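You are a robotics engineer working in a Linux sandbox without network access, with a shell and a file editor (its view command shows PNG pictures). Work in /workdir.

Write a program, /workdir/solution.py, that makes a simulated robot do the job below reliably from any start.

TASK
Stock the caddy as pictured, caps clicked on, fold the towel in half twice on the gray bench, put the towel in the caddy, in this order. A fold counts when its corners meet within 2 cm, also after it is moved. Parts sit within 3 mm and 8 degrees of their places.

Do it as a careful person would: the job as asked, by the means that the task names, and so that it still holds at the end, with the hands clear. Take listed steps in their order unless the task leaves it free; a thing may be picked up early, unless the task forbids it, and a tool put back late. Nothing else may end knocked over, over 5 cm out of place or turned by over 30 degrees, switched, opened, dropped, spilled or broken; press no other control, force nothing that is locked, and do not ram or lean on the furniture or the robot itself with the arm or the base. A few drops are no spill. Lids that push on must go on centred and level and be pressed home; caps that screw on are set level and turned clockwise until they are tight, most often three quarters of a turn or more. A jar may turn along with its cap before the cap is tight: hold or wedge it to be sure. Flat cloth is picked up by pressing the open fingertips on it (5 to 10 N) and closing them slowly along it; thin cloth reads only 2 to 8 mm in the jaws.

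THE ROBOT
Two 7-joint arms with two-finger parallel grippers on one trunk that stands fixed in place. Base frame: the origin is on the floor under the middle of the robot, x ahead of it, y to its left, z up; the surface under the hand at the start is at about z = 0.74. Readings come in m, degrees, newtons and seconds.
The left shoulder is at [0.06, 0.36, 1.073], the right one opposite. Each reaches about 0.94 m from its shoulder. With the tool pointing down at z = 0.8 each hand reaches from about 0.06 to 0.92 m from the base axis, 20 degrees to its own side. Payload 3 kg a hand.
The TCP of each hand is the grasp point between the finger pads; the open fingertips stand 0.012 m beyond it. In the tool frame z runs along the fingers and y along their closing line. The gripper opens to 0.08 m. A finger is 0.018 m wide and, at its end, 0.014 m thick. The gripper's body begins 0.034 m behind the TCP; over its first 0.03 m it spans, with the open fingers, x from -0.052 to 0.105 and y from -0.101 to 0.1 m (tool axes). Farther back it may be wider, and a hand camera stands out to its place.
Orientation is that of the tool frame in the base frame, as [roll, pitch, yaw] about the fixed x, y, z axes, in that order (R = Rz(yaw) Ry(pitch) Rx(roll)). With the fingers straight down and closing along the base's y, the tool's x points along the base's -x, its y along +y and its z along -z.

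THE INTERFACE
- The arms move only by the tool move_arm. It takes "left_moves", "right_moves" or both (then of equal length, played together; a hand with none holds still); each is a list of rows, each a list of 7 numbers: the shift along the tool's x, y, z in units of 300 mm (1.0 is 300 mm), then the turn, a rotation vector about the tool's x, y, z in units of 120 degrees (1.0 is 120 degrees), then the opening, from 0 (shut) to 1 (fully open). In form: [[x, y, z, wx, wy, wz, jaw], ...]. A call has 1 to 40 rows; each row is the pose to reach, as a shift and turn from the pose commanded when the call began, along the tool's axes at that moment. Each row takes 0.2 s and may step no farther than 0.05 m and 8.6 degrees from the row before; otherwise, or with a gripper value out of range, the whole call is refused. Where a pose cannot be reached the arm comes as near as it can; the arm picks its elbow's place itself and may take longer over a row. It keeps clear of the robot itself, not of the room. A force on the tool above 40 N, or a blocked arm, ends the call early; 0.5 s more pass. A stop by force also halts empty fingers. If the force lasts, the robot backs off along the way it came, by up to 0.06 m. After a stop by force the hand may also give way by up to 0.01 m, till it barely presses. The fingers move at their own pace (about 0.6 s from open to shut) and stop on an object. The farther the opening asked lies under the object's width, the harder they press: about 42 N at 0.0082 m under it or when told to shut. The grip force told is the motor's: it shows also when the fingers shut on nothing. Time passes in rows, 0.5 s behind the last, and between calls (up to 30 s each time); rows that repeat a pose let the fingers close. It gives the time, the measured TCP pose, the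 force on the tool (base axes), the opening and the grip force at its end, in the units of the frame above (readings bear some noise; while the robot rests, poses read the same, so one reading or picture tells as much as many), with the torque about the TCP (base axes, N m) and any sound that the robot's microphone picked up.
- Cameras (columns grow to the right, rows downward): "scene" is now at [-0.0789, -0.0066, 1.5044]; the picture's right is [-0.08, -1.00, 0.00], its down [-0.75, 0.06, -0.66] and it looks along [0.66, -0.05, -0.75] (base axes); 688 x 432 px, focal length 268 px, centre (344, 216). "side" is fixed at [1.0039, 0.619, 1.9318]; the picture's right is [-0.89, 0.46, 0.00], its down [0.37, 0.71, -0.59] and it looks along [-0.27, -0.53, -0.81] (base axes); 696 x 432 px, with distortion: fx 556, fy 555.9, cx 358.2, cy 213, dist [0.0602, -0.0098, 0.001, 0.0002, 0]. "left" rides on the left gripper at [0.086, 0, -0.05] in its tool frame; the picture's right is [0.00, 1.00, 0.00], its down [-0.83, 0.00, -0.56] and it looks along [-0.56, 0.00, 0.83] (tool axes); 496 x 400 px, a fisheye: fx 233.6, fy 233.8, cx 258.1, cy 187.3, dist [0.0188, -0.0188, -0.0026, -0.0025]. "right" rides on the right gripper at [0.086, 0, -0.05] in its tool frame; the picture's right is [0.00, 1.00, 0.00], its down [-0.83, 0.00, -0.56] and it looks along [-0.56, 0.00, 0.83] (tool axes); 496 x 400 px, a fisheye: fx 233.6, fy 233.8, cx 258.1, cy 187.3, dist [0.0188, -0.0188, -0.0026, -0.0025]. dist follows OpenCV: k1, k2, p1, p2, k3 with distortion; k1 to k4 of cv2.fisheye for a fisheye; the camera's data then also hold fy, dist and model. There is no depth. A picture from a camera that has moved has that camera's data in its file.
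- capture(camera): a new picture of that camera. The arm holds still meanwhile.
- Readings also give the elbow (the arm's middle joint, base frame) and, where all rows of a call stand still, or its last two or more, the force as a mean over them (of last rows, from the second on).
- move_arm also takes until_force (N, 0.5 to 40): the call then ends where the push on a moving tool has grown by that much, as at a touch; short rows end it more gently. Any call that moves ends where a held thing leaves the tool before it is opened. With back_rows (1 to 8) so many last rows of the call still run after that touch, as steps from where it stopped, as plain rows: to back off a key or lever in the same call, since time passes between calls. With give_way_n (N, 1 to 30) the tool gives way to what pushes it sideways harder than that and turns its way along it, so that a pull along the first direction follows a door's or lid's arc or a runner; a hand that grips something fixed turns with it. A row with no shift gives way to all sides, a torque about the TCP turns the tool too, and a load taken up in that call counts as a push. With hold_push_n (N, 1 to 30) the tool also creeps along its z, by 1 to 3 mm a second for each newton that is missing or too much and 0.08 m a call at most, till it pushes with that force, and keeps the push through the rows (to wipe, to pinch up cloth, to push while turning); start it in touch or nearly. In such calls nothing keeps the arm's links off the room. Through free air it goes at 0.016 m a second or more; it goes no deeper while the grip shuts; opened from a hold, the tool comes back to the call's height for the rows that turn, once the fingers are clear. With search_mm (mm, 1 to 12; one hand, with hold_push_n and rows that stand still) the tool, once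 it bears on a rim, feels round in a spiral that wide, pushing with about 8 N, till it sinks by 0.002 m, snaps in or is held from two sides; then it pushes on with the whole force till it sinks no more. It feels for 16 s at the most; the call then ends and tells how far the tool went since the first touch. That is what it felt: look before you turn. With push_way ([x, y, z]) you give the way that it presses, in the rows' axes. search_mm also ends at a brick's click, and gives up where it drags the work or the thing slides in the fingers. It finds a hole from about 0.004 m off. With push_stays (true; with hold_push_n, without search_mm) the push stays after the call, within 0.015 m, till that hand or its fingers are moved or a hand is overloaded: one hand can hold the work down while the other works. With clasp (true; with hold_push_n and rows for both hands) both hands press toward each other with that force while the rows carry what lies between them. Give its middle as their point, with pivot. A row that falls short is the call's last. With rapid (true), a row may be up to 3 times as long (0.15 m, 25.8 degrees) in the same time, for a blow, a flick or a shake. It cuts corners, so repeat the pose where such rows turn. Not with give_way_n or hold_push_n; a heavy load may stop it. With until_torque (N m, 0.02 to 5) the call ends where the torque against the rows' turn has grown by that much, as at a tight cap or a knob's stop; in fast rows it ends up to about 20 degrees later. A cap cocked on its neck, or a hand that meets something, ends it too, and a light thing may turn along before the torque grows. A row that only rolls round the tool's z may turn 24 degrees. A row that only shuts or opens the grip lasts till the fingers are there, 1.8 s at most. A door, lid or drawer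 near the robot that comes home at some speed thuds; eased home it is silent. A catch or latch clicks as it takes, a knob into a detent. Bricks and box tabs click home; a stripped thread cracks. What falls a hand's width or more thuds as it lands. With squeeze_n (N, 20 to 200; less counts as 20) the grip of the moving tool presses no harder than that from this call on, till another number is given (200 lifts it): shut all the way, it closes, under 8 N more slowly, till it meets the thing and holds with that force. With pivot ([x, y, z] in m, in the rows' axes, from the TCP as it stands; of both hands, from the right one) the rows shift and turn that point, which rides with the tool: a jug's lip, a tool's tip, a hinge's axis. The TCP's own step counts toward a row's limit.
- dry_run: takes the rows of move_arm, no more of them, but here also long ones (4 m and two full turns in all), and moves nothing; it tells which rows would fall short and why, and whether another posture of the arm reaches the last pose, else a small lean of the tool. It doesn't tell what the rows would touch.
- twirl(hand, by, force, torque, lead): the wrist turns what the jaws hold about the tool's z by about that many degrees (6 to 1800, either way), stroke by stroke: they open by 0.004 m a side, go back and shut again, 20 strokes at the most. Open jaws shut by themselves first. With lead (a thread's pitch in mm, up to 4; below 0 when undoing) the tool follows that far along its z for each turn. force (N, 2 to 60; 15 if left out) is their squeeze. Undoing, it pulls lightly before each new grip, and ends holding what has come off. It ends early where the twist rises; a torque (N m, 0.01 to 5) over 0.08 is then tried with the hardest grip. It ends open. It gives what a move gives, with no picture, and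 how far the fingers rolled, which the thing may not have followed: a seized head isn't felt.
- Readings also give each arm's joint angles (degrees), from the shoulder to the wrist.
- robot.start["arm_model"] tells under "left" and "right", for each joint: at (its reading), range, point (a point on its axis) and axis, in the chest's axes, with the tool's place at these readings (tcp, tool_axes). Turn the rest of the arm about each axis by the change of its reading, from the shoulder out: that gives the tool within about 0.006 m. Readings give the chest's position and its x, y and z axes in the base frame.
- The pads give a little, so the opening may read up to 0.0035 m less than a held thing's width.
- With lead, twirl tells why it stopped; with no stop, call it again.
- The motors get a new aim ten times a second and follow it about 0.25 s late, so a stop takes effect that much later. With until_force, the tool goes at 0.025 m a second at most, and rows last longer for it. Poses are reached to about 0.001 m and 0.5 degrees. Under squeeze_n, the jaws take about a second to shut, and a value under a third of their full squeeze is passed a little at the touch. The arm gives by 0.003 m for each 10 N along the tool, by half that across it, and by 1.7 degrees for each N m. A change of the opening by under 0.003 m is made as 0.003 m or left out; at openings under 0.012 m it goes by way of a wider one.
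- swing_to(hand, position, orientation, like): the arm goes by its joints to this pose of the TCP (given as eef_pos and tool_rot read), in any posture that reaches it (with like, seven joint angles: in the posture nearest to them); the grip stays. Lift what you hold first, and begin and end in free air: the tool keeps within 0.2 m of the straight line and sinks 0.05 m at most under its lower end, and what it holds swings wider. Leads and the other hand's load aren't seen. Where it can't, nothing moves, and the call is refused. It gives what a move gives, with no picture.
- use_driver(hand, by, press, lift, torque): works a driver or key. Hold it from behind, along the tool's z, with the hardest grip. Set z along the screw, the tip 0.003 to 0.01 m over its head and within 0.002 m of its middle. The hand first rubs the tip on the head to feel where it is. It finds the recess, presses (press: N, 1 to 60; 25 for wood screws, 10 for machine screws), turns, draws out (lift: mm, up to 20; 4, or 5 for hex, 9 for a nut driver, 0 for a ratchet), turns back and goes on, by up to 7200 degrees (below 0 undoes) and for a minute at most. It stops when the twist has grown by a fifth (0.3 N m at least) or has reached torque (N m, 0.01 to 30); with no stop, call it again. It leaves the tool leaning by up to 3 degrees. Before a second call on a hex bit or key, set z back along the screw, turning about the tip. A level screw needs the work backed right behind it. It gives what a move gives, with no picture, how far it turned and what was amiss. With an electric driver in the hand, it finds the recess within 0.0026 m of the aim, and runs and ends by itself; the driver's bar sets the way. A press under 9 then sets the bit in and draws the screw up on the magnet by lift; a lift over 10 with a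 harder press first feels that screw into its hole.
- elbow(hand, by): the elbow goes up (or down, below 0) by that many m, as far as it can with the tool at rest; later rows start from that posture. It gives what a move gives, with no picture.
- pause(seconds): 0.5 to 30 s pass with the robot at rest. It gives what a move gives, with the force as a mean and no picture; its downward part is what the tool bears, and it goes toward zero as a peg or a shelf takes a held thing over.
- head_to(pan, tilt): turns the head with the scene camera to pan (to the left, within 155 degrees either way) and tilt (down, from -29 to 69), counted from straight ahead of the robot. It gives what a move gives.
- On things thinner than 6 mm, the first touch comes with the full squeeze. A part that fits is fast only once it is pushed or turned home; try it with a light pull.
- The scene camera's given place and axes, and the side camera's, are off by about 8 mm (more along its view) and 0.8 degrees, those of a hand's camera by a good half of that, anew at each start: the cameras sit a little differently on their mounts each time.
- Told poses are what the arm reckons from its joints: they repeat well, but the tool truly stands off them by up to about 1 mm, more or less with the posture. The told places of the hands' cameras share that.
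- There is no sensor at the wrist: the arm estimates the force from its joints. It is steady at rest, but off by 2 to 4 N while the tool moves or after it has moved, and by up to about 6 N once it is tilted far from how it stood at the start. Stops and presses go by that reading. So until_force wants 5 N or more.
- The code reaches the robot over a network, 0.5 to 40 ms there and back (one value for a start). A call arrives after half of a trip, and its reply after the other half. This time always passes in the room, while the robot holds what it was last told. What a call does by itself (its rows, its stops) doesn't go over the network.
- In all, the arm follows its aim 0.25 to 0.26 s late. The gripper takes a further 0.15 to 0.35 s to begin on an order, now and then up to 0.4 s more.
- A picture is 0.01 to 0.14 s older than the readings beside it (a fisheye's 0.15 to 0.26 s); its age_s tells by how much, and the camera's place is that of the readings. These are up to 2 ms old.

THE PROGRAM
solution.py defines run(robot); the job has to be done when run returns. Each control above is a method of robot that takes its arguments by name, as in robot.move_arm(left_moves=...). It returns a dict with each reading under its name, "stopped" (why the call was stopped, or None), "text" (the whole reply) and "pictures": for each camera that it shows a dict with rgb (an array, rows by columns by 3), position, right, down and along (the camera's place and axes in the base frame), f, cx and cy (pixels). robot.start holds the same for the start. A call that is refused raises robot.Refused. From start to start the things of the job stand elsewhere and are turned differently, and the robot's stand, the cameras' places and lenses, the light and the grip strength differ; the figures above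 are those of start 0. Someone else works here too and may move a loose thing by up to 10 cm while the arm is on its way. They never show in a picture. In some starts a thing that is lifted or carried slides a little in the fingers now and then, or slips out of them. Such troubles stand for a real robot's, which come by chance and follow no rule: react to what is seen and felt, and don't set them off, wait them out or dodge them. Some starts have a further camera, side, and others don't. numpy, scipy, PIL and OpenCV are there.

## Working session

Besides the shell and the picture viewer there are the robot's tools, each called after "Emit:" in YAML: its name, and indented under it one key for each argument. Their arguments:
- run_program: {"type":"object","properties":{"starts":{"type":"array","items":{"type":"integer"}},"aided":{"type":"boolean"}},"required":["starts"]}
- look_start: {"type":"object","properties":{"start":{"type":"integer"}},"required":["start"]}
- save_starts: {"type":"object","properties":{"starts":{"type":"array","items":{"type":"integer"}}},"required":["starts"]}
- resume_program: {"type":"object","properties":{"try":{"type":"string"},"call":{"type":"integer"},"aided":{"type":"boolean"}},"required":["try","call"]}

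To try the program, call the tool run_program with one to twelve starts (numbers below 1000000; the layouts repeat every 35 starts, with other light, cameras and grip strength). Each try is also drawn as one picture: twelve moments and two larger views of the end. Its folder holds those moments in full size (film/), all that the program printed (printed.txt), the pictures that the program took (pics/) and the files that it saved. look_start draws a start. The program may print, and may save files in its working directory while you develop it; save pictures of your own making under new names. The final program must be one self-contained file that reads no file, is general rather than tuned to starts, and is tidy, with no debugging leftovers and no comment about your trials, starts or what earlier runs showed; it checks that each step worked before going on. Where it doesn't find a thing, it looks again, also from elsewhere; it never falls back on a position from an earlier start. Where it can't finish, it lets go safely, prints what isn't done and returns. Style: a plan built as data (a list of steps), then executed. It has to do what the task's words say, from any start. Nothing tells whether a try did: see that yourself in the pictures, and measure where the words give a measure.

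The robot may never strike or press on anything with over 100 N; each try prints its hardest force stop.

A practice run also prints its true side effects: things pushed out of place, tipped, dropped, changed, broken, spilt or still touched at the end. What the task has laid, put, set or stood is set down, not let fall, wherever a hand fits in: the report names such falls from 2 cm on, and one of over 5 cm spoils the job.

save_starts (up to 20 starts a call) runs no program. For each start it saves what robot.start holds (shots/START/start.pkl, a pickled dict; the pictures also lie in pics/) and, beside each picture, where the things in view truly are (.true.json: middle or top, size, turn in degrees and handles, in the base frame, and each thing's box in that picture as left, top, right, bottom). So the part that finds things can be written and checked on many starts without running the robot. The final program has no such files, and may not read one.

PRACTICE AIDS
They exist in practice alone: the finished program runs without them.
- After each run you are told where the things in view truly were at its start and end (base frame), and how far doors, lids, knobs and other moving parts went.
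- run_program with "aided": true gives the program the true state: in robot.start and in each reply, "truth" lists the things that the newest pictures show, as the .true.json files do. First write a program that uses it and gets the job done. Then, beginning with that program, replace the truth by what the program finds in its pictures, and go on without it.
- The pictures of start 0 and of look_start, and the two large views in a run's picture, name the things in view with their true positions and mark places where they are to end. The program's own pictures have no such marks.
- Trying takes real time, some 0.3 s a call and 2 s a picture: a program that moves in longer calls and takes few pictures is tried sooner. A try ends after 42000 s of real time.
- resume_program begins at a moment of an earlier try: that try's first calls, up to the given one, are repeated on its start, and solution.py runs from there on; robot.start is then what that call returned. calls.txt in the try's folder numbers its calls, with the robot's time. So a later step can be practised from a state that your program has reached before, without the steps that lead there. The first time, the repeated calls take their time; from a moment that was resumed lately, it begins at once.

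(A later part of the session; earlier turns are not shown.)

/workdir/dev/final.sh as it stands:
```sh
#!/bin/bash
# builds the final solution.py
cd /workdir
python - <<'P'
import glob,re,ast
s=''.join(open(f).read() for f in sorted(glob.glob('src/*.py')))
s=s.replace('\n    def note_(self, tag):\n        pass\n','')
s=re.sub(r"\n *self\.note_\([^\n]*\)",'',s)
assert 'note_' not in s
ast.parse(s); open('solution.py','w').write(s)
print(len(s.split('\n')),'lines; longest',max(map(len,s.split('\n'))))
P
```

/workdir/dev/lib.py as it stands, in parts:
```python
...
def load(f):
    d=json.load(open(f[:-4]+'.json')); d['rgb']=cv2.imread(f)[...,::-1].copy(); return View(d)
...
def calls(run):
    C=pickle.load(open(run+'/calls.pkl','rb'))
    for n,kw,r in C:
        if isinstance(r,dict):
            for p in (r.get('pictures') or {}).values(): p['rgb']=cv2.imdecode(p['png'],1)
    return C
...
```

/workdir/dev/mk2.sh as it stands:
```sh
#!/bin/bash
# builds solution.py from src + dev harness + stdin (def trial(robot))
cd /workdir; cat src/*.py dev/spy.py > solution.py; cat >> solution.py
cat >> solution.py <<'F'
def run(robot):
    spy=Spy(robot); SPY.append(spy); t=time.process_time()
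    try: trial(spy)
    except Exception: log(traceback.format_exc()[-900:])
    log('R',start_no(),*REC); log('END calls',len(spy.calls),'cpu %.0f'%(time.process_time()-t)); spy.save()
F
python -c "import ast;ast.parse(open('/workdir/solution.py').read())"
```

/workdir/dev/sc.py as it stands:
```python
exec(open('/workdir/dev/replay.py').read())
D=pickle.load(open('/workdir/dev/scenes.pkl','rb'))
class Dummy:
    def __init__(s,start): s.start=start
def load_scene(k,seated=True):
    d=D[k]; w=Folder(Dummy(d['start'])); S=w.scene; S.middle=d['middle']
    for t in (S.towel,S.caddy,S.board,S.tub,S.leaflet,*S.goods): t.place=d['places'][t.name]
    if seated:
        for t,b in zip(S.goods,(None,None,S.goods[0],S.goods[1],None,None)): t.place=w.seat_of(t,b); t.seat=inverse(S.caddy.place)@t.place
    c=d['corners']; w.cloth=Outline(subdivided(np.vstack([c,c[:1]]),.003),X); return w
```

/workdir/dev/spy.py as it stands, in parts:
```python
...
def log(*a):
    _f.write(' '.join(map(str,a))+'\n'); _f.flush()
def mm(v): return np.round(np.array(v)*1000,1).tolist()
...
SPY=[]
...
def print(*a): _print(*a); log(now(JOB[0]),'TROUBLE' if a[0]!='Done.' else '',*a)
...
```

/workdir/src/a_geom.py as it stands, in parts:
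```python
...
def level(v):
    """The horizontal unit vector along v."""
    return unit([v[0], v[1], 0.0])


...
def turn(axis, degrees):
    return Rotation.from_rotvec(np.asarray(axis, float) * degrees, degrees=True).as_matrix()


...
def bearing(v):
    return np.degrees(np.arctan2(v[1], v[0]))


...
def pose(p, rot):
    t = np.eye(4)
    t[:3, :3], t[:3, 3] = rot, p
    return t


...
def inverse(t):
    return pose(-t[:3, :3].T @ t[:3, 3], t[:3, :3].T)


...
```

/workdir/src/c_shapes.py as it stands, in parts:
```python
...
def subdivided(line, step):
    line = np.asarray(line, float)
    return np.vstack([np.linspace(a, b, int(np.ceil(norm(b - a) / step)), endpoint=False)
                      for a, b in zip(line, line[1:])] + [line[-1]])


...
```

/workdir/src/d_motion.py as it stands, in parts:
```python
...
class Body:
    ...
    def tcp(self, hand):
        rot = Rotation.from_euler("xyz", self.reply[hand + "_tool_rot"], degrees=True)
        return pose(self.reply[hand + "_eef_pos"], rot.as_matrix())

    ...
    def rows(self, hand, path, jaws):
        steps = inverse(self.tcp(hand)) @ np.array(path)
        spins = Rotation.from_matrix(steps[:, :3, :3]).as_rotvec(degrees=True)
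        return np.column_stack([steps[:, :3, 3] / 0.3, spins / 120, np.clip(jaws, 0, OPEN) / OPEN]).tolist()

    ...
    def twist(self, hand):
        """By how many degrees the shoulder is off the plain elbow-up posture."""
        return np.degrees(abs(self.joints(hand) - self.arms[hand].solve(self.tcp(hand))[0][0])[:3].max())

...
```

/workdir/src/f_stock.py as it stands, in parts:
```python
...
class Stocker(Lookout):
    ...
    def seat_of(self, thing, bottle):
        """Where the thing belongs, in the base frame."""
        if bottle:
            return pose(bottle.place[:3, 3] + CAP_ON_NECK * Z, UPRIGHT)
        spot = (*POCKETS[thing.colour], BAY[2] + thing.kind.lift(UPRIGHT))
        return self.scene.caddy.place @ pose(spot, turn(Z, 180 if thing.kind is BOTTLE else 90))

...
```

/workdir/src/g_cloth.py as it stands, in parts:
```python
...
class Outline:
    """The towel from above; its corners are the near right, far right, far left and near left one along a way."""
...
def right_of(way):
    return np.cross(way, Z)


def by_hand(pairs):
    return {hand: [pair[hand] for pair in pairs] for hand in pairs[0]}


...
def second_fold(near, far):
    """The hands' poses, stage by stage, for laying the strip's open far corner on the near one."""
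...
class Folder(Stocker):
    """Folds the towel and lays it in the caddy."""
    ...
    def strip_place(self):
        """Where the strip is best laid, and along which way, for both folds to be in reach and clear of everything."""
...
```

View /workdir/runs/078_start1202/film.png

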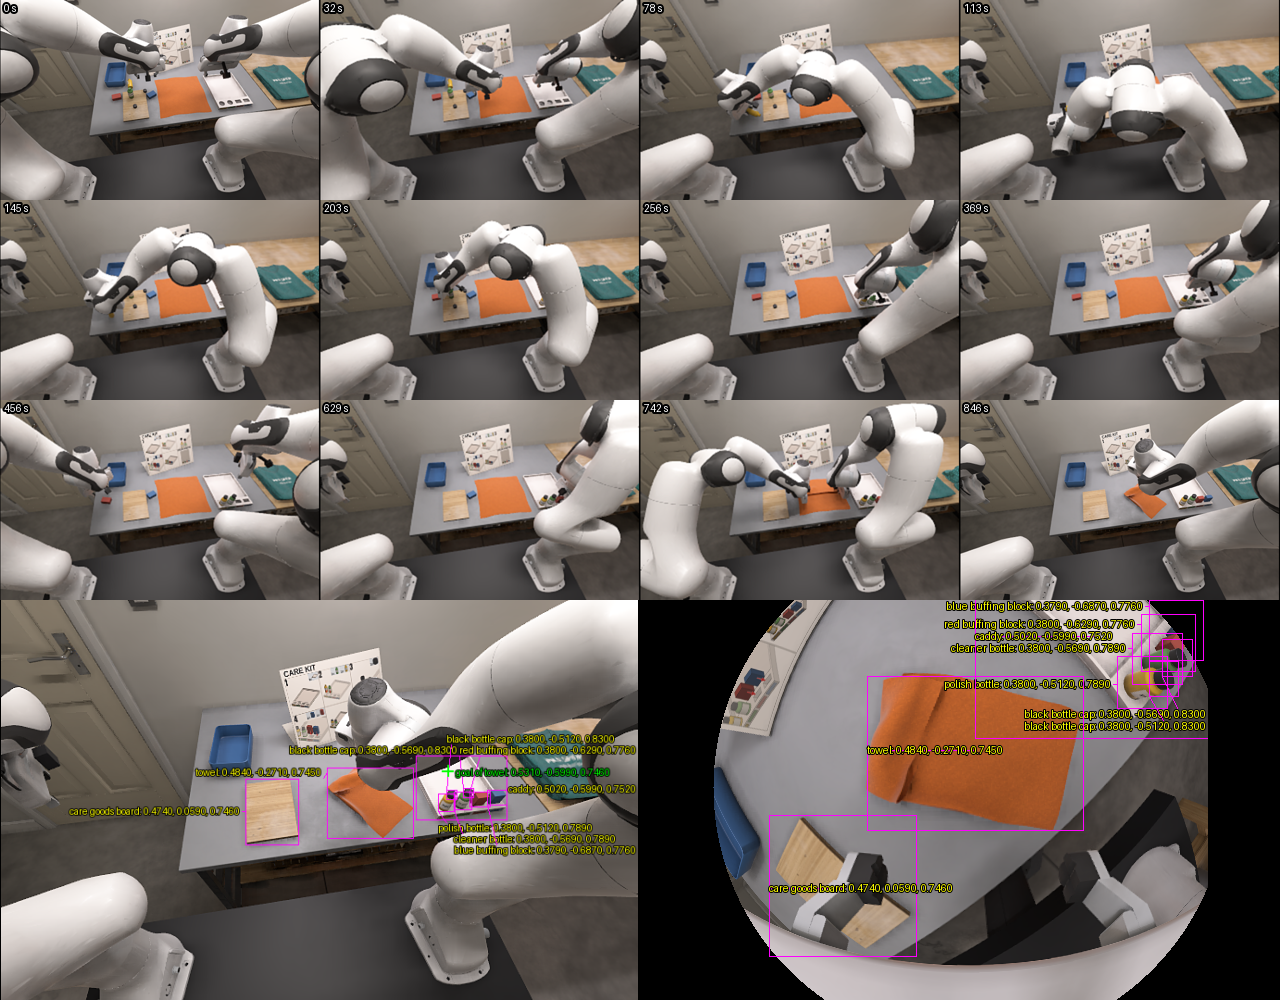

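```bash
cd /workdir && grep -n dry_run runs/078_start1202/calls.txt | sed -n '1p;$p'; grep -c dry_run runs/078_*/calls.txt runs/075_*/calls.txt | sed 's/runs.//; s/.calls.txt//' | tr '\n' ' '; echo; n=$(grep -m1 dry_run runs/078_start1202/calls.txt | cut -d' ' -f1); sed -n "$((n-14)),$((n+1))p" runs/078_start1202/calls.txt | tr '\n' ';'; echo; cat dev/sp2.py | head -50
```

```text
429:429 722.5 s dry_run
452:452 723.1 s dry_run
078_start1202:24 078_start1203:6 078_start1204:6 078_start1205:6 078_start1206:6 078_start1207:6 078_start1208:6 078_start1209:6 078_start1210:6 078_start1211:6 078_start1212:30 078_start1213:6 075_start1190:6 075_start1191:9 075_start1192:6 075_start1193:6 075_start1194:6 075_start1195:6 075_start1196:6 075_start1197:6 075_start1198:6 075_start1199:6 075_start1200:6 075_start1201:6 
415 695.5 s move_arm;416 698.9 s move_arm;417 700.0 s move_arm;418 701.5 s move_arm;419 703.1 s move_arm;420 704.1 s pause;421 704.1 s capture;422 708.1 s move_arm;423 709.1 s pause;424 709.1 s capture;425 713.0 s move_arm;426 714.0 s pause;427 714.0 s capture;428 717.3 s move_arm;429 722.5 s dry_run;430 722.6 s dry_run;
exec(open('/workdir/dev/sc.py').read())
from multiprocessing import Pool
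def comps(w,x,y,a):
    scene,sheet=w.scene,w.cloth; points=scene.obstacles(); tall=points[:,2]>BOARD_TOP+.002; feet=spatial.cKDTree(points[:,:2])
    middle,along=scene.middle+(x/1000,y/1000,0),heading(a); out=right_of(along)
    pairs=[swinging(sheet, middle, along, share) for share in (0.75, 1)] + [laying(middle, along, 1.15)]+[across_strip(middle + 0.083 * out + ahead * along, z, along, lean) for ahead, z, lean in ((0.157, 0.757, 3), (0.12, 0.758, 0), (-0.12, 0.772, -10), (-0.195, 0.764, 0))]
    swept = middle + 0.02 * out + subdivided(rectangle(0.35, 0.21), 0.01) @ [along, out]
    s='%4d %4d @%3d feet %3.0f over %3.0f %4.0f d%.0f'%(x,y,a,1000*feet.query(swept[:,:2])[0].min(),*(1000*(scene.middle[0]-.218-(middle-.172*along+sd*out)[0]) for sd in(-.083,.083)),1000*norm((pairs[-1]["right"][:3, 3] - scene.arms["right"].base)[:2]))
    for hand,tools in by_hand(pairs).items():
        tools=np.array(tools); r=scene.arms[hand].solve(tools)[1]
        s+=' | %s j%.0f(%d) L%.0f T%.0f B%.0f'%(hand[0],r.min(),r.argmin(),1000*scene.leaflet_room(tools).min(),1000*gap_to(hand_parts(0,.075),tools,points[tall]).min(),1000*gap_to(hand_parts(0,.075),tools,points[~tall]).min())
    return s
def one(k):
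    w=load_scene(k); seen=[]
    def cf(paths):
        f=sys._getframe(1)
        while f.f_code.co_name!='strip_place': f=f.f_back
        seen.append((f.f_locals['options'],f.f_locals['costs'])); return True
    w.body.could_follow=cf; w.strip_place(); O,K=seen[0]
    o=[(*np.round((m-w.scene.middle)[:2]*1000).astype(int),round(bearing(a))) for m,a in O]; order=np.argsort(K)
    return '%2d %s c%s '%(k,np.round(w.scene.middle[:2],2),np.round(K[order[[0,10,49]]],1))+comps(w,*o[order[0]])
with Pool(2) as p:
    for s in p.map(one,sorted([int(a) for a in sys.argv[1:]] or D,key=lambda k:tuple(np.round(D[k]['middle'][:2]/.05-.4)))): print(s)
```

```bash
cd /workdir && dev/mk2.sh <<'E'
def trial(r):
    log(r.start['text'])
E
```

```text
(no output)
```

Emit:
resume_program:
  try: "078_start1202"
  call: 483

```text
start 1202: the program ran to its end; ended at 798 s after 0 calls; force stops 0; side effects: ck towel is still touched; picture: runs/079_start1202/film.png
truly, at the start (base frame, m): polish bottle middle [0.664, 0.086, 0.758], turned 93.0 degrees; cleaner bottle middle [0.537, 0.08, 0.795], turned -91.0 degrees; red buffing block middle [0.551, 0.181, 0.752], turned -173.0 degrees; blue buffing block middle [0.534, -0.059, 0.752], turned -153.0 degrees; black bottle cap middle [0.449, 0.06, 0.76], turned 0.0 degrees; black bottle cap middle [0.573, -0.017, 0.76], turned 101.0 degrees; towel middle [0.517, -0.27, 0.741], its own corners [[0.343, -0.091, 0.741], [0.342, -0.433, 0.741], [0.683, -0.443, 0.741], [0.684, -0.099, 0.741]], 100% lying open; gray bench top [0.697, -0.27, 0.74], turned 90.0 degrees; caddy top [0.531, -0.6, 0.746], turned -90.0 degrees; care goods board middle [0.474, 0.059, 0.746], turned -89.0 degrees; caddy middle [0.502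, -0.6, 0.752], turned -90.0 degrees; towel tub middle [0.765, 0.184, 0.77], turned -94.0 degrees
truly, at the end (base frame, m): polish bottle middle [0.38, -0.512, 0.789], turned -89.0 degrees; cleaner bottle middle [0.38, -0.569, 0.789], turned -88.0 degrees; red buffing block middle [0.38, -0.629, 0.776], turned 90.0 degrees; blue buffing block middle [0.379, -0.687, 0.776], turned -90.0 degrees; black bottle cap middle [0.38, -0.569, 0.83], turned -109.0 degrees; black bottle cap middle [0.38, -0.512, 0.83], turned 119.0 degrees; towel middle [0.494, -0.262, 0.75], its own corners [[0.642, -0.25, 0.789], [0.413, -0.418, 0.741], [0.404, -0.422, 0.742], [0.631, -0.251, 0.824]], 46% lying open; gray bench top [0.697, -0.27, 0.74], turned 90.0 degrees; caddy top [0.531, -0.599, 0.746], turned -90.0 degrees; care goods board middle [0.474, 0.059, 0.746], turned -89.0 degrees; care kit leaflet middle [0.888, -0.244, 0.873], turned -73.0 degrees; caddy middle [0.502, -0.599, 0.752], turned -90.0 degrees; towel tub middle [0.765, 0.184, 0.77], turned -94.0 degrees
```

```bash
cd /workdir && cp dev/final_075.py solution.py; cat runs/079_start1202/log.txt | cut -c1-600; python dev/sp2.py 12 24 22 23 25 1 6 16 31 8 28 32
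```

```text
time: 797.9
left_eef_pos: [0.5642, -0.1566, 0.7887]
left_tool_rot: [178.7, 17.7, 124.3]
left_force: [3.7, -1.7, -1.8]
left_wrist_torque: [-0.4, -0.07, -0.13]
left_gripper_width: 0.0105
left_gripper_force: 28.5
left_joint angles: [31.4, 48.7, 14.2, 97.1, -22.1, 18.8, 3.8]
left_elbow: [0.2971, 0.1911, 1.221]
left hand out of reach, approached as far as the arm can: row 3 (row 3: the arm would meet the other arm; short by 0.013 m and 0.0 degrees)
right_eef_pos: [0.6205, -0.2348, 0.8011]
right_tool_rot: [-178.4, 0.4, -54.7]
right_force: [-2.7, 4.8, -1.8]
right_wrist_torque: [0.01, 0.09, -0.04]
right_gripper_width: 0.0036
right_gripper_force: 11.8
right_joint angles: [-9.2, 31.8, 20.3, 121.7, -20.2, 28.3, -99.3]
right_elbow: [0.2941, -0.3691, 1.301]
left joints allow a turn about the tool's z of: [230.0, -150.0]
right joints allow a turn about the tool's z of: [10.0, -130.0]
chest position: [-0.0, -0.0, 1.0732]
chest axes: [[1.0, 0.0, -0.0001], [0.0, 1.0, 0.0], [0.0001, 0.0, 1.0]]
head pan, tilt: [-9.9, 52.6]
R 1202
END calls 1 cpu 0
22 [ 0.47 -0.27] c[1.7 2.5 4.8]  -10   60 @ 25 feet  77 over -17  -87 d251 | l j38(1) L54 T121 B13 | r j11(1) L20 T42 B61
32 [ 0.47 -0.22] c[0.5 0.8 1.7]   20  100 @ 10 feet  36 over -54  -83 d288 | l j24(5) L78 T92 B31 | r j13(0) L28 T114 B41
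 8 [ 0.47 -0.17] c[3.8 5.7 6.9]  -30   40 @ 25 feet  60 over   3  -67 d246 | l j30(6) L37 T150 B17 | r j-2(1) L16 T23 B56
28 [ 0.47 -0.17] c[1.6 3.2 4.8]  -10   60 @  5 feet  87 over -29  -44 d272 | l j21(5) L36 T188 B24 | r j4(0) L14 T93 B40
12 [ 0.52 -0.27] c[1.5 3.1 5.1]  -40   40 @ 20 feet  70 over  12  -45 d257 | l j16(1) L54 T132 B16 | r j13(1) L47 T40 B67
24 [ 0.52 -0.27] c[0.8 2.9 4. ]    0  120 @  0 feet  38 over -46  -46 d303 | l j11(1) L81 T47 B19 | r j13(0) L49 T151 B12
 1 [ 0.52 -0.22] c[2.  4.9 6.8]  -30   80 @ 25 feet  21 over   3  -67 d290 | l j33(6) L27 T85 B10 | r j13(6) L23 T59 B69
 6 [ 0.52 -0.22] c[1.5 2.8 4.4]  -30   80 @  0 feet  79 over -16  -16 d284 | l j24(5) L55 T152 B16 | r j7(0) L13 T125 B29
16 [ 0.52 -0.22] c[0.7 1.2 3. ]  -20   60 @  5 feet  88 over -19  -34 d280 | l j23(1) L59 T167 B24 | r j14(0) L22 T95 B41
31 [ 0.52 -0.22] c[0.5 0.7 2.3]  -20   60 @  5 feet  89 over -19  -34 d280 | l j23(1) L52 T154 B26 | r j14(0) L34 T94 B40
23 [ 0.57 -0.27] c[2.2 4.  5.8]  -60  100 @ 20 feet  22 over  32  -25 d296 | l j29(1) L59 T139 B12 | r j14(6) L41 T93 B66
25 [ 0.57 -0.27] c[2.1 4.4 6. ]  -30   80 @ 25 feet  20 over   3  -67 d330 | l j8(1) L86 T103 B10 | r j25(5) L31 T59 B68
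```

```bash
cd /workdir && dev/mk2.sh <<'E'
def trial(r):
    w=Folder(r); b=w.body
    R=b.tcp('right'); out=level(R[:3,0]); along=np.cross(Z,out)
    far=R[:3,3]+0.024*out+0.047*along; near=far-0.346*along
    log('along',bearing(along),far,near,r.start['left_joint angles'],r.start['right_joint angles'])
    st=second_fold(near,far); way=st['carry']+st['sweep'][-1:]
    for lr,ll in (0,0),(3,0),(6,0),(10,0),(0,4),(0,8),(5,5):
        P=by_hand(way)
        P={h:[pose(t[:3,3],turn(np.cross(Z,out),lr if h=='right' else -ll)@t[:3,:3]) for t in P[h]] for h in P}
        for jaw in (0.0,0.06)[:1+(lr+ll==0)]:
            t=r.dry_run(**{h+'_moves':b.rows(h,P[h],[jaw]*len(P[h])) for h in P})['text']
            log(lr,ll,jaw,t[:700].replace('\n',' | '))
E
```

```text
(no output)
```

Emit:
resume_program:
  try: "078_start1202"
  call: 482

```text
start 1202: the program ran to its end; ended at 797 s after 8 calls; force stops 0; side effects: ck towel is still touched; picture: runs/080_start1202/film.png
truly, at the start (base frame, m): polish bottle middle [0.664, 0.086, 0.758], turned 93.0 degrees; cleaner bottle middle [0.537, 0.08, 0.795], turned -91.0 degrees; red buffing block middle [0.551, 0.181, 0.752], turned -173.0 degrees; blue buffing block middle [0.534, -0.059, 0.752], turned -153.0 degrees; black bottle cap middle [0.449, 0.06, 0.76], turned 0.0 degrees; black bottle cap middle [0.573, -0.017, 0.76], turned 101.0 degrees; towel middle [0.517, -0.27, 0.741], its own corners [[0.343, -0.091, 0.741], [0.342, -0.433, 0.741], [0.683, -0.443, 0.741], [0.684, -0.099, 0.741]], 100% lying open; gray bench top [0.697, -0.27, 0.74], turned 90.0 degrees; caddy top [0.531, -0.6, 0.746], turned -90.0 degrees; care goods board middle [0.474, 0.059, 0.746], turned -89.0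 degrees; caddy middle [0.502, -0.6, 0.752], turned -90.0 degrees; towel tub middle [0.765, 0.184, 0.77], turned -94.0 degrees
truly, at the end (base frame, m): polish bottle middle [0.38, -0.512, 0.789], turned -89.0 degrees; cleaner bottle middle [0.38, -0.569, 0.789], turned -88.0 degrees; red buffing block middle [0.38, -0.629, 0.776], turned 90.0 degrees; blue buffing block middle [0.379, -0.687, 0.776], turned -90.0 degrees; black bottle cap middle [0.38, -0.569, 0.83], turned -109.0 degrees; black bottle cap middle [0.38, -0.512, 0.83], turned 119.0 degrees; towel middle [0.5, -0.257, 0.743], its own corners [[0.661, -0.237, 0.741], [0.419, -0.413, 0.741], [0.409, -0.418, 0.742], [0.658, -0.235, 0.776]], 48% lying open; gray bench top [0.697, -0.27, 0.74], turned 90.0 degrees; caddy top [0.531, -0.599, 0.746], turned -90.0 degrees; care goods board middle [0.474, 0.059, 0.746], turned -89.0 degrees; care kit leaflet middle [0.888, -0.244, 0.873], turned -73.0 degrees; towel tub middle [0.765, 0.184, 0.77], turned -94.0 degrees; caddy middle [0.502, -0.599, 0.752], turned -90.0 degrees
```

```bash
cd /workdir && cp dev/final_075.py solution.py; cat runs/080_start1202/log.txt | cut -c1-760
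```

```text
along 34.6 [ 0.6922 -0.2137  0.7544] [ 0.4074 -0.4101  0.7544] [26.2, 55.3, 18.6, 92.6, -20.2, 17.9, -1.7] [-3.2, 41.1, 16.3, 111.7, -22.6, 32.9, -95.7]
0 0 0.0 left hand would fall short: row 3, 4, 5, 6, 7, 8, 9, 10, 11, 12, 13, 14, 15, 16 (row 3: the arm would meet the other arm; short by 0.011 m and 0.0 degrees; another posture of the arm reaches the last pose)
0 0 0.06 left hand would fall short: row 3, 4, 5, 6, 7, 8, 9, 10, 11, 12, 13, 14, 15, 16 (row 3: the arm would meet the other arm; short by 0.011 m and 0.0 degrees; another posture of the arm reaches the last pose)
3 0 0.0 left hand would fall short: row 4, 5, 6, 7, 8, 9, 10, 11, 12, 13, 14, 15, 16, 17 (row 4: the arm would meet the other arm; short by 0.012 m and 0.0 degrees; another posture of the arm reaches the last pose)
6 0 0.0 left hand would fall short: row 5, 6, 7, 8, 9, 10, 11, 12, 13, 14, 15, 16, 17 (row 5: the arm would meet the other arm; short by 0.012 m and 0.0 degrees; another posture of the arm reaches the last pose)
10 0 0.0 left hand would fall short: row 7, 8, 9, 10, 11, 12, 13, 14, 15, 16, 17 (row 7: the arm would meet the other arm; short by 0.013 m and 0.0 degrees; another posture of the arm reaches the last pose)
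0 4 0.0 left hand would fall short: row 7, 8, 9, 10, 11, 12, 13, 14, 15, 16 (row 7: the arm would meet the other arm; short by 0.018 m and 0.0 degrees; another posture of the arm reaches the last pose)
0 8 0.0 left hand would fall short: row 9, 10, 11, 12, 13, 14, 15, 16 (row 9: the arm would meet the other arm; short by 0.017 m and 0.0 degrees; another posture of the arm reaches the last pose)
5 5 0.0 left hand would fall short: row 8, 9, 10, 11, 12, 13, 14, 15, 16, 17 (row 8: the arm would meet the other arm; short by 0.015 m and 0.0 degrees; another posture of the arm reaches the last pose)
R 1202
END calls 9 cpu 0
```

```bash
cd /workdir && cat > dev/lit.py <<'E'
import pickle,sys,numpy as np
d=pickle.load(open('/workdir/dev/scenes.pkl','rb'))[int(sys.argv[1])]
print('STORED=',{'middle':np.round(d['middle'],4).tolist(),'corners':np.round(d['corners'],4).tolist(),'places':{k:None if v is None else np.round(v,5).tolist() for k,v in d['places'].items()}})
print('''def stored(r):
    d=STORED; w=Folder(r); S=w.scene; S.middle=np.array(d['middle'])
    for t in (S.towel,S.caddy,S.board,S.tub,S.leaflet,*S.goods): t.place=None if d['places'][t.name] is None else np.array(d['places'][t.name])
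    for t,b in zip(S.goods,(None,None,S.goods[0],S.goods[1],None,None)): t.place=w.seat_of(t,b); t.seat=inverse(S.caddy.place)@t.place
    c=np.array(d['corners']); w.cloth=Outline(subdivided(np.vstack([c,c[:1]]),.003),X); return w''')
E
(python dev/lit.py 12; cat <<'E'
import re
def trial(r):
    w=stored(r); b=w.body
    log(r.start['left_joint angles'],r.start['right_joint angles'],b.twist('left'),b.twist('right'))
    seen=[]
    def cf(paths):
        f=sys._getframe(1)
        while f.f_code.co_name!='strip_place': f=f.f_back
        seen.append((f.f_locals['options'],f.f_locals['costs'])); return True
    real=b.could_follow; b.could_follow=cf; w.strip_place(); b.could_follow=real; O,K=seen[0]
    for i in np.argsort(K)[:24]:
        m,a=O[i]; edge=m+0.083*right_of(a); st=second_fold(edge-.175*a,edge+.175*a)
        P=by_hand(st['hover']+st['descend']+st['carry']+st['sweep'][-1:]); real(P)
        t=SPY[0].calls[-1][2]['text']
        log(mm((m-w.scene.middle)[:2]),'%.0f c%.1f'%(bearing(a),K[i]),re.sub(r'; another[^)]*','',t.replace('hand would fall short: row','').replace(' and 0.0 degrees','').replace(', ',','))[:170].replace('\n',' | '))
E
) | dev/mk2.sh
```

```text
(no output)
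```

Emit:
resume_program:
  try: "078_start1202"
  call: 428

```text
start 1202: the program ran to its end; ended at 725 s after 24 calls; force stops 0; side effects: none; picture: runs/081_start1202/film.png
truly, at the start (base frame, m): polish bottle middle [0.664, 0.086, 0.758], turned 93.0 degrees; cleaner bottle middle [0.537, 0.08, 0.795], turned -91.0 degrees; red buffing block middle [0.551, 0.181, 0.752], turned -173.0 degrees; blue buffing block middle [0.534, -0.059, 0.752], turned -153.0 degrees; black bottle cap middle [0.449, 0.06, 0.76], turned 0.0 degrees; black bottle cap middle [0.573, -0.017, 0.76], turned 101.0 degrees; towel middle [0.517, -0.27, 0.741], its own corners [[0.343, -0.091, 0.741], [0.342, -0.433, 0.741], [0.683, -0.443, 0.741], [0.684, -0.099, 0.741]], 100% lying open; gray bench top [0.697, -0.27, 0.74], turned 90.0 degrees; caddy top [0.531, -0.6, 0.746], turned -90.0 degrees; care goods board middle [0.474, 0.059, 0.746], turned -89.0 degrees; caddy middle [0.502, -0.6, 0.752], turned -90.0 degrees; towel tub middle [0.765, 0.184, 0.77], turned -94.0 degrees
truly, at the end (base frame, m): polish bottle middle [0.38, -0.512, 0.789], turned -89.0 degrees; cleaner bottle middle [0.38, -0.569, 0.789], turned -88.0 degrees; red buffing block middle [0.38, -0.629, 0.776], turned 90.0 degrees; blue buffing block middle [0.379, -0.687, 0.776], turned -90.0 degrees; black bottle cap middle [0.38, -0.569, 0.83], turned -109.0 degrees; black bottle cap middle [0.38, -0.512, 0.83], turned 119.0 degrees; towel middle [0.517, -0.27, 0.741], its own corners [[0.343, -0.091, 0.741], [0.342, -0.433, 0.741], [0.683, -0.443, 0.741], [0.684, -0.099, 0.741]], 100% lying open; gray bench top [0.697, -0.27, 0.74], turned 90.0 degrees; caddy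 top [0.531, -0.599, 0.746], turned -90.0 degrees; caddy middle [0.502, -0.599, 0.752], turned -90.0 degrees
```

```bash
cd /workdir && cp dev/final_075.py solution.py; cat runs/081_start1202/log.txt | cut -c1-260
```

```text
[-22.0, -34.4, -1.5, 154.7, -0.9, 60.1, -82.7] [-8.8, -35.7, -14.2, 154.8, -9.3, 60.5, -76.1] 1.5540768475663354 14.800206401075798
[-40.0, 40.0] 20 c1.5 left  7,8,9,10,11,12,13,14,15,16,17,18,19 (row 7: the arm would meet the other arm; short by 0.011 m and 1.0 degrees)
[-30.0, 40.0] 20 c1.8 left  7,8,9,10,11,12,13,14,15,16,17,18,19 (row 7: the arm would meet the other arm; short by 0.011 m and 1.0 degrees)
[-50.0, 40.0] 20 c2.0 left  7,8,9,10,11,12,13,14,15,16,17,18,19 (row 7: the arm would meet the other arm; short by 0.011 m and 1.0 degrees)
[-30.0, 40.0] 25 c2.3 left  6 (row 6: the arm would meet the other arm; short by 0.025 m)
[-40.0, 40.0] 25 c2.6 left  6 (row 6: the arm would meet the other arm; short by 0.013 m)
[-20.0, 40.0] 25 c2.8 left  6 (row 6: the arm would meet the other arm; short by 0.025 m)
[-30.0, 60.0] 15 c2.8 left  18,19,20,21,22,23 (row 18: the arm would meet the other arm; short by 0.014 m)
[-20.0, 60.0] 15 c2.8 left  18,19,20,21,22,23 (row 18: the arm would meet the other arm; short by 0.015 m)
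[-20.0, 20.0] 35 c2.9 every row is in reach
[-40.0, 60.0] 15 c3.0 left  18,19,20,21,22,23 (row 18: the arm would meet the other arm; short by 0.014 m)
[-50.0, 20.0] 20 c3.1 left  6 (row 6: the arm would meet the other arm; short by 0.013 m)
[-50.0, 40.0] 15 c3.1 left  14,15,16,17,18,19 (row 14: the arm would meet the other arm; short by 0.014 m)
[-60.0, 40.0] 20 c3.1 left  17,18 (row 17: the arm would meet the other arm; short by 0.007 m) | right  23 (row 23: the arm would meet the robot's body; short by 0.01 m and 1.0 degrees)
[-20.0, 40.0] 20 c3.5 left  7,8,9,10,11,12,13,14,15,16,17,18,19,20,21 (row 7: the arm would meet the other arm; short by 0.011 m and 1.0 degrees)
[-30.0, 80.0] 25 c3.6 left  9,10,11,12,13,14,15,16,17,18,19,20,21 (row 9: the arm would meet the other arm; short by 0.012 m)
[-50.0, 40.0] 25 c3.6 left  6 (row 6: the arm would meet the other arm; short by 0.013 m)
[-10.0, 60.0] 20 c3.6 left  11,12,13,14,15,16,17,18,19,20,21,22 (row 11: the arm would meet the other arm; short by 0.013 m)
[-40.0, 40.0] 15 c3.7 left  14,15,16,17,18,19 (row 14: the arm would meet the other arm; short by 0.015 m)
[-60.0, 20.0] 20 c3.8 right  23 (row 23: the arm would meet the robot's body; short by 0.008 m and 1.0 degrees)
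[-40.0, 80.0] 25 c3.8 left  9,10,11,12,13,14,15,16,17,18,19,20,21 (row 9: the arm would meet the other arm; short by 0.011 m)
[-30.0, 100.0] 25 c3.8 left  13,14,15,16,17,18,19,20,21,22 (row 13: the arm would meet the other arm; short by 0.014 m)
[-30.0, 100.0] -5 c3.9 every row is in reach
[-20.0, 80.0] 10 c3.9 every row is in reach
[-10.0, 60.0] 15 c4.1 left  17,18,19,20,21,22,23 (row 17: the arm would meet the other arm; short by 0.013 m)
R 1202 strip[-40.0, 40.0]@20
END calls 25 cpu 7
```

```bash
cd /workdir && ls dev dev/src && wc -l dev/src/*.py && cat dev/src/g_cloth.py
```

```text
dev:
a.png
all.py
b.png
bot.pkl
brief.sh
cache.py
caps.pkl
chain.py
cl.sh
cloth.sh
cs.py
ed.py
explore_base.py
final.sh
final_075.py
full.sh
held.pkl
jt.py
judge.py
lab.pkl
lab2.pkl
lablib.py
last_cloth_experiment.py
lastruns.sh
leaf.json
lf.py
lib.py
listing.py
listing2.py
lit.py
logs.sh
loose.pkl
mk.sh
mk2.sh
mk_held.py
mk_lab.py
mkcaps.py
mkcaps2.py
mounts.pkl
mounts2.pkl
pics.py
replay.py
sc.py
scenes.pkl
sheet.py
sp.py
sp2.py
spy.py
src_051
src_054
src_059
src_062
src_067
src_074
src_075
stock.sh
sum.sh
t.py
t_a.py
t_aim.py
t_b.py
t_bay.py
t_bot.py
t_bot2.py
t_cal.py
t_cal2.py
t_cal3.py
t_cal4.py
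t_cap.py
t_capz.py
t_fit.py
t_hand.py
t_held.pkl
t_held.py
t_held2.py
t_ho.py
t_ho2.py
t_kin.py
t_lab.py
t_lab2.py
t_lab3.py
t_label.py
t_lay.py
t_leaf.py
t_map.py
t_meet.py
t_meet2.py
t_meet3.py
t_plan.py
t_plan2.py
t_scan.py
t_side.py
t_strip.py
t_survey.py
tidy1.py
tr.py
tw.py
xbase.py
xcloth.py
xcore.py
xres.py
xshow.py
xtop.py
xzoom.pyls: cannot access 'dev/src': No such file or directory
```

```bash
cd /workdir && cat dev/src/h_plan.py && cat dev/final.sh dev/full.sh dev/mk2.sh
```

```text
cat: dev/src/h_plan.py: No such file or directory
```

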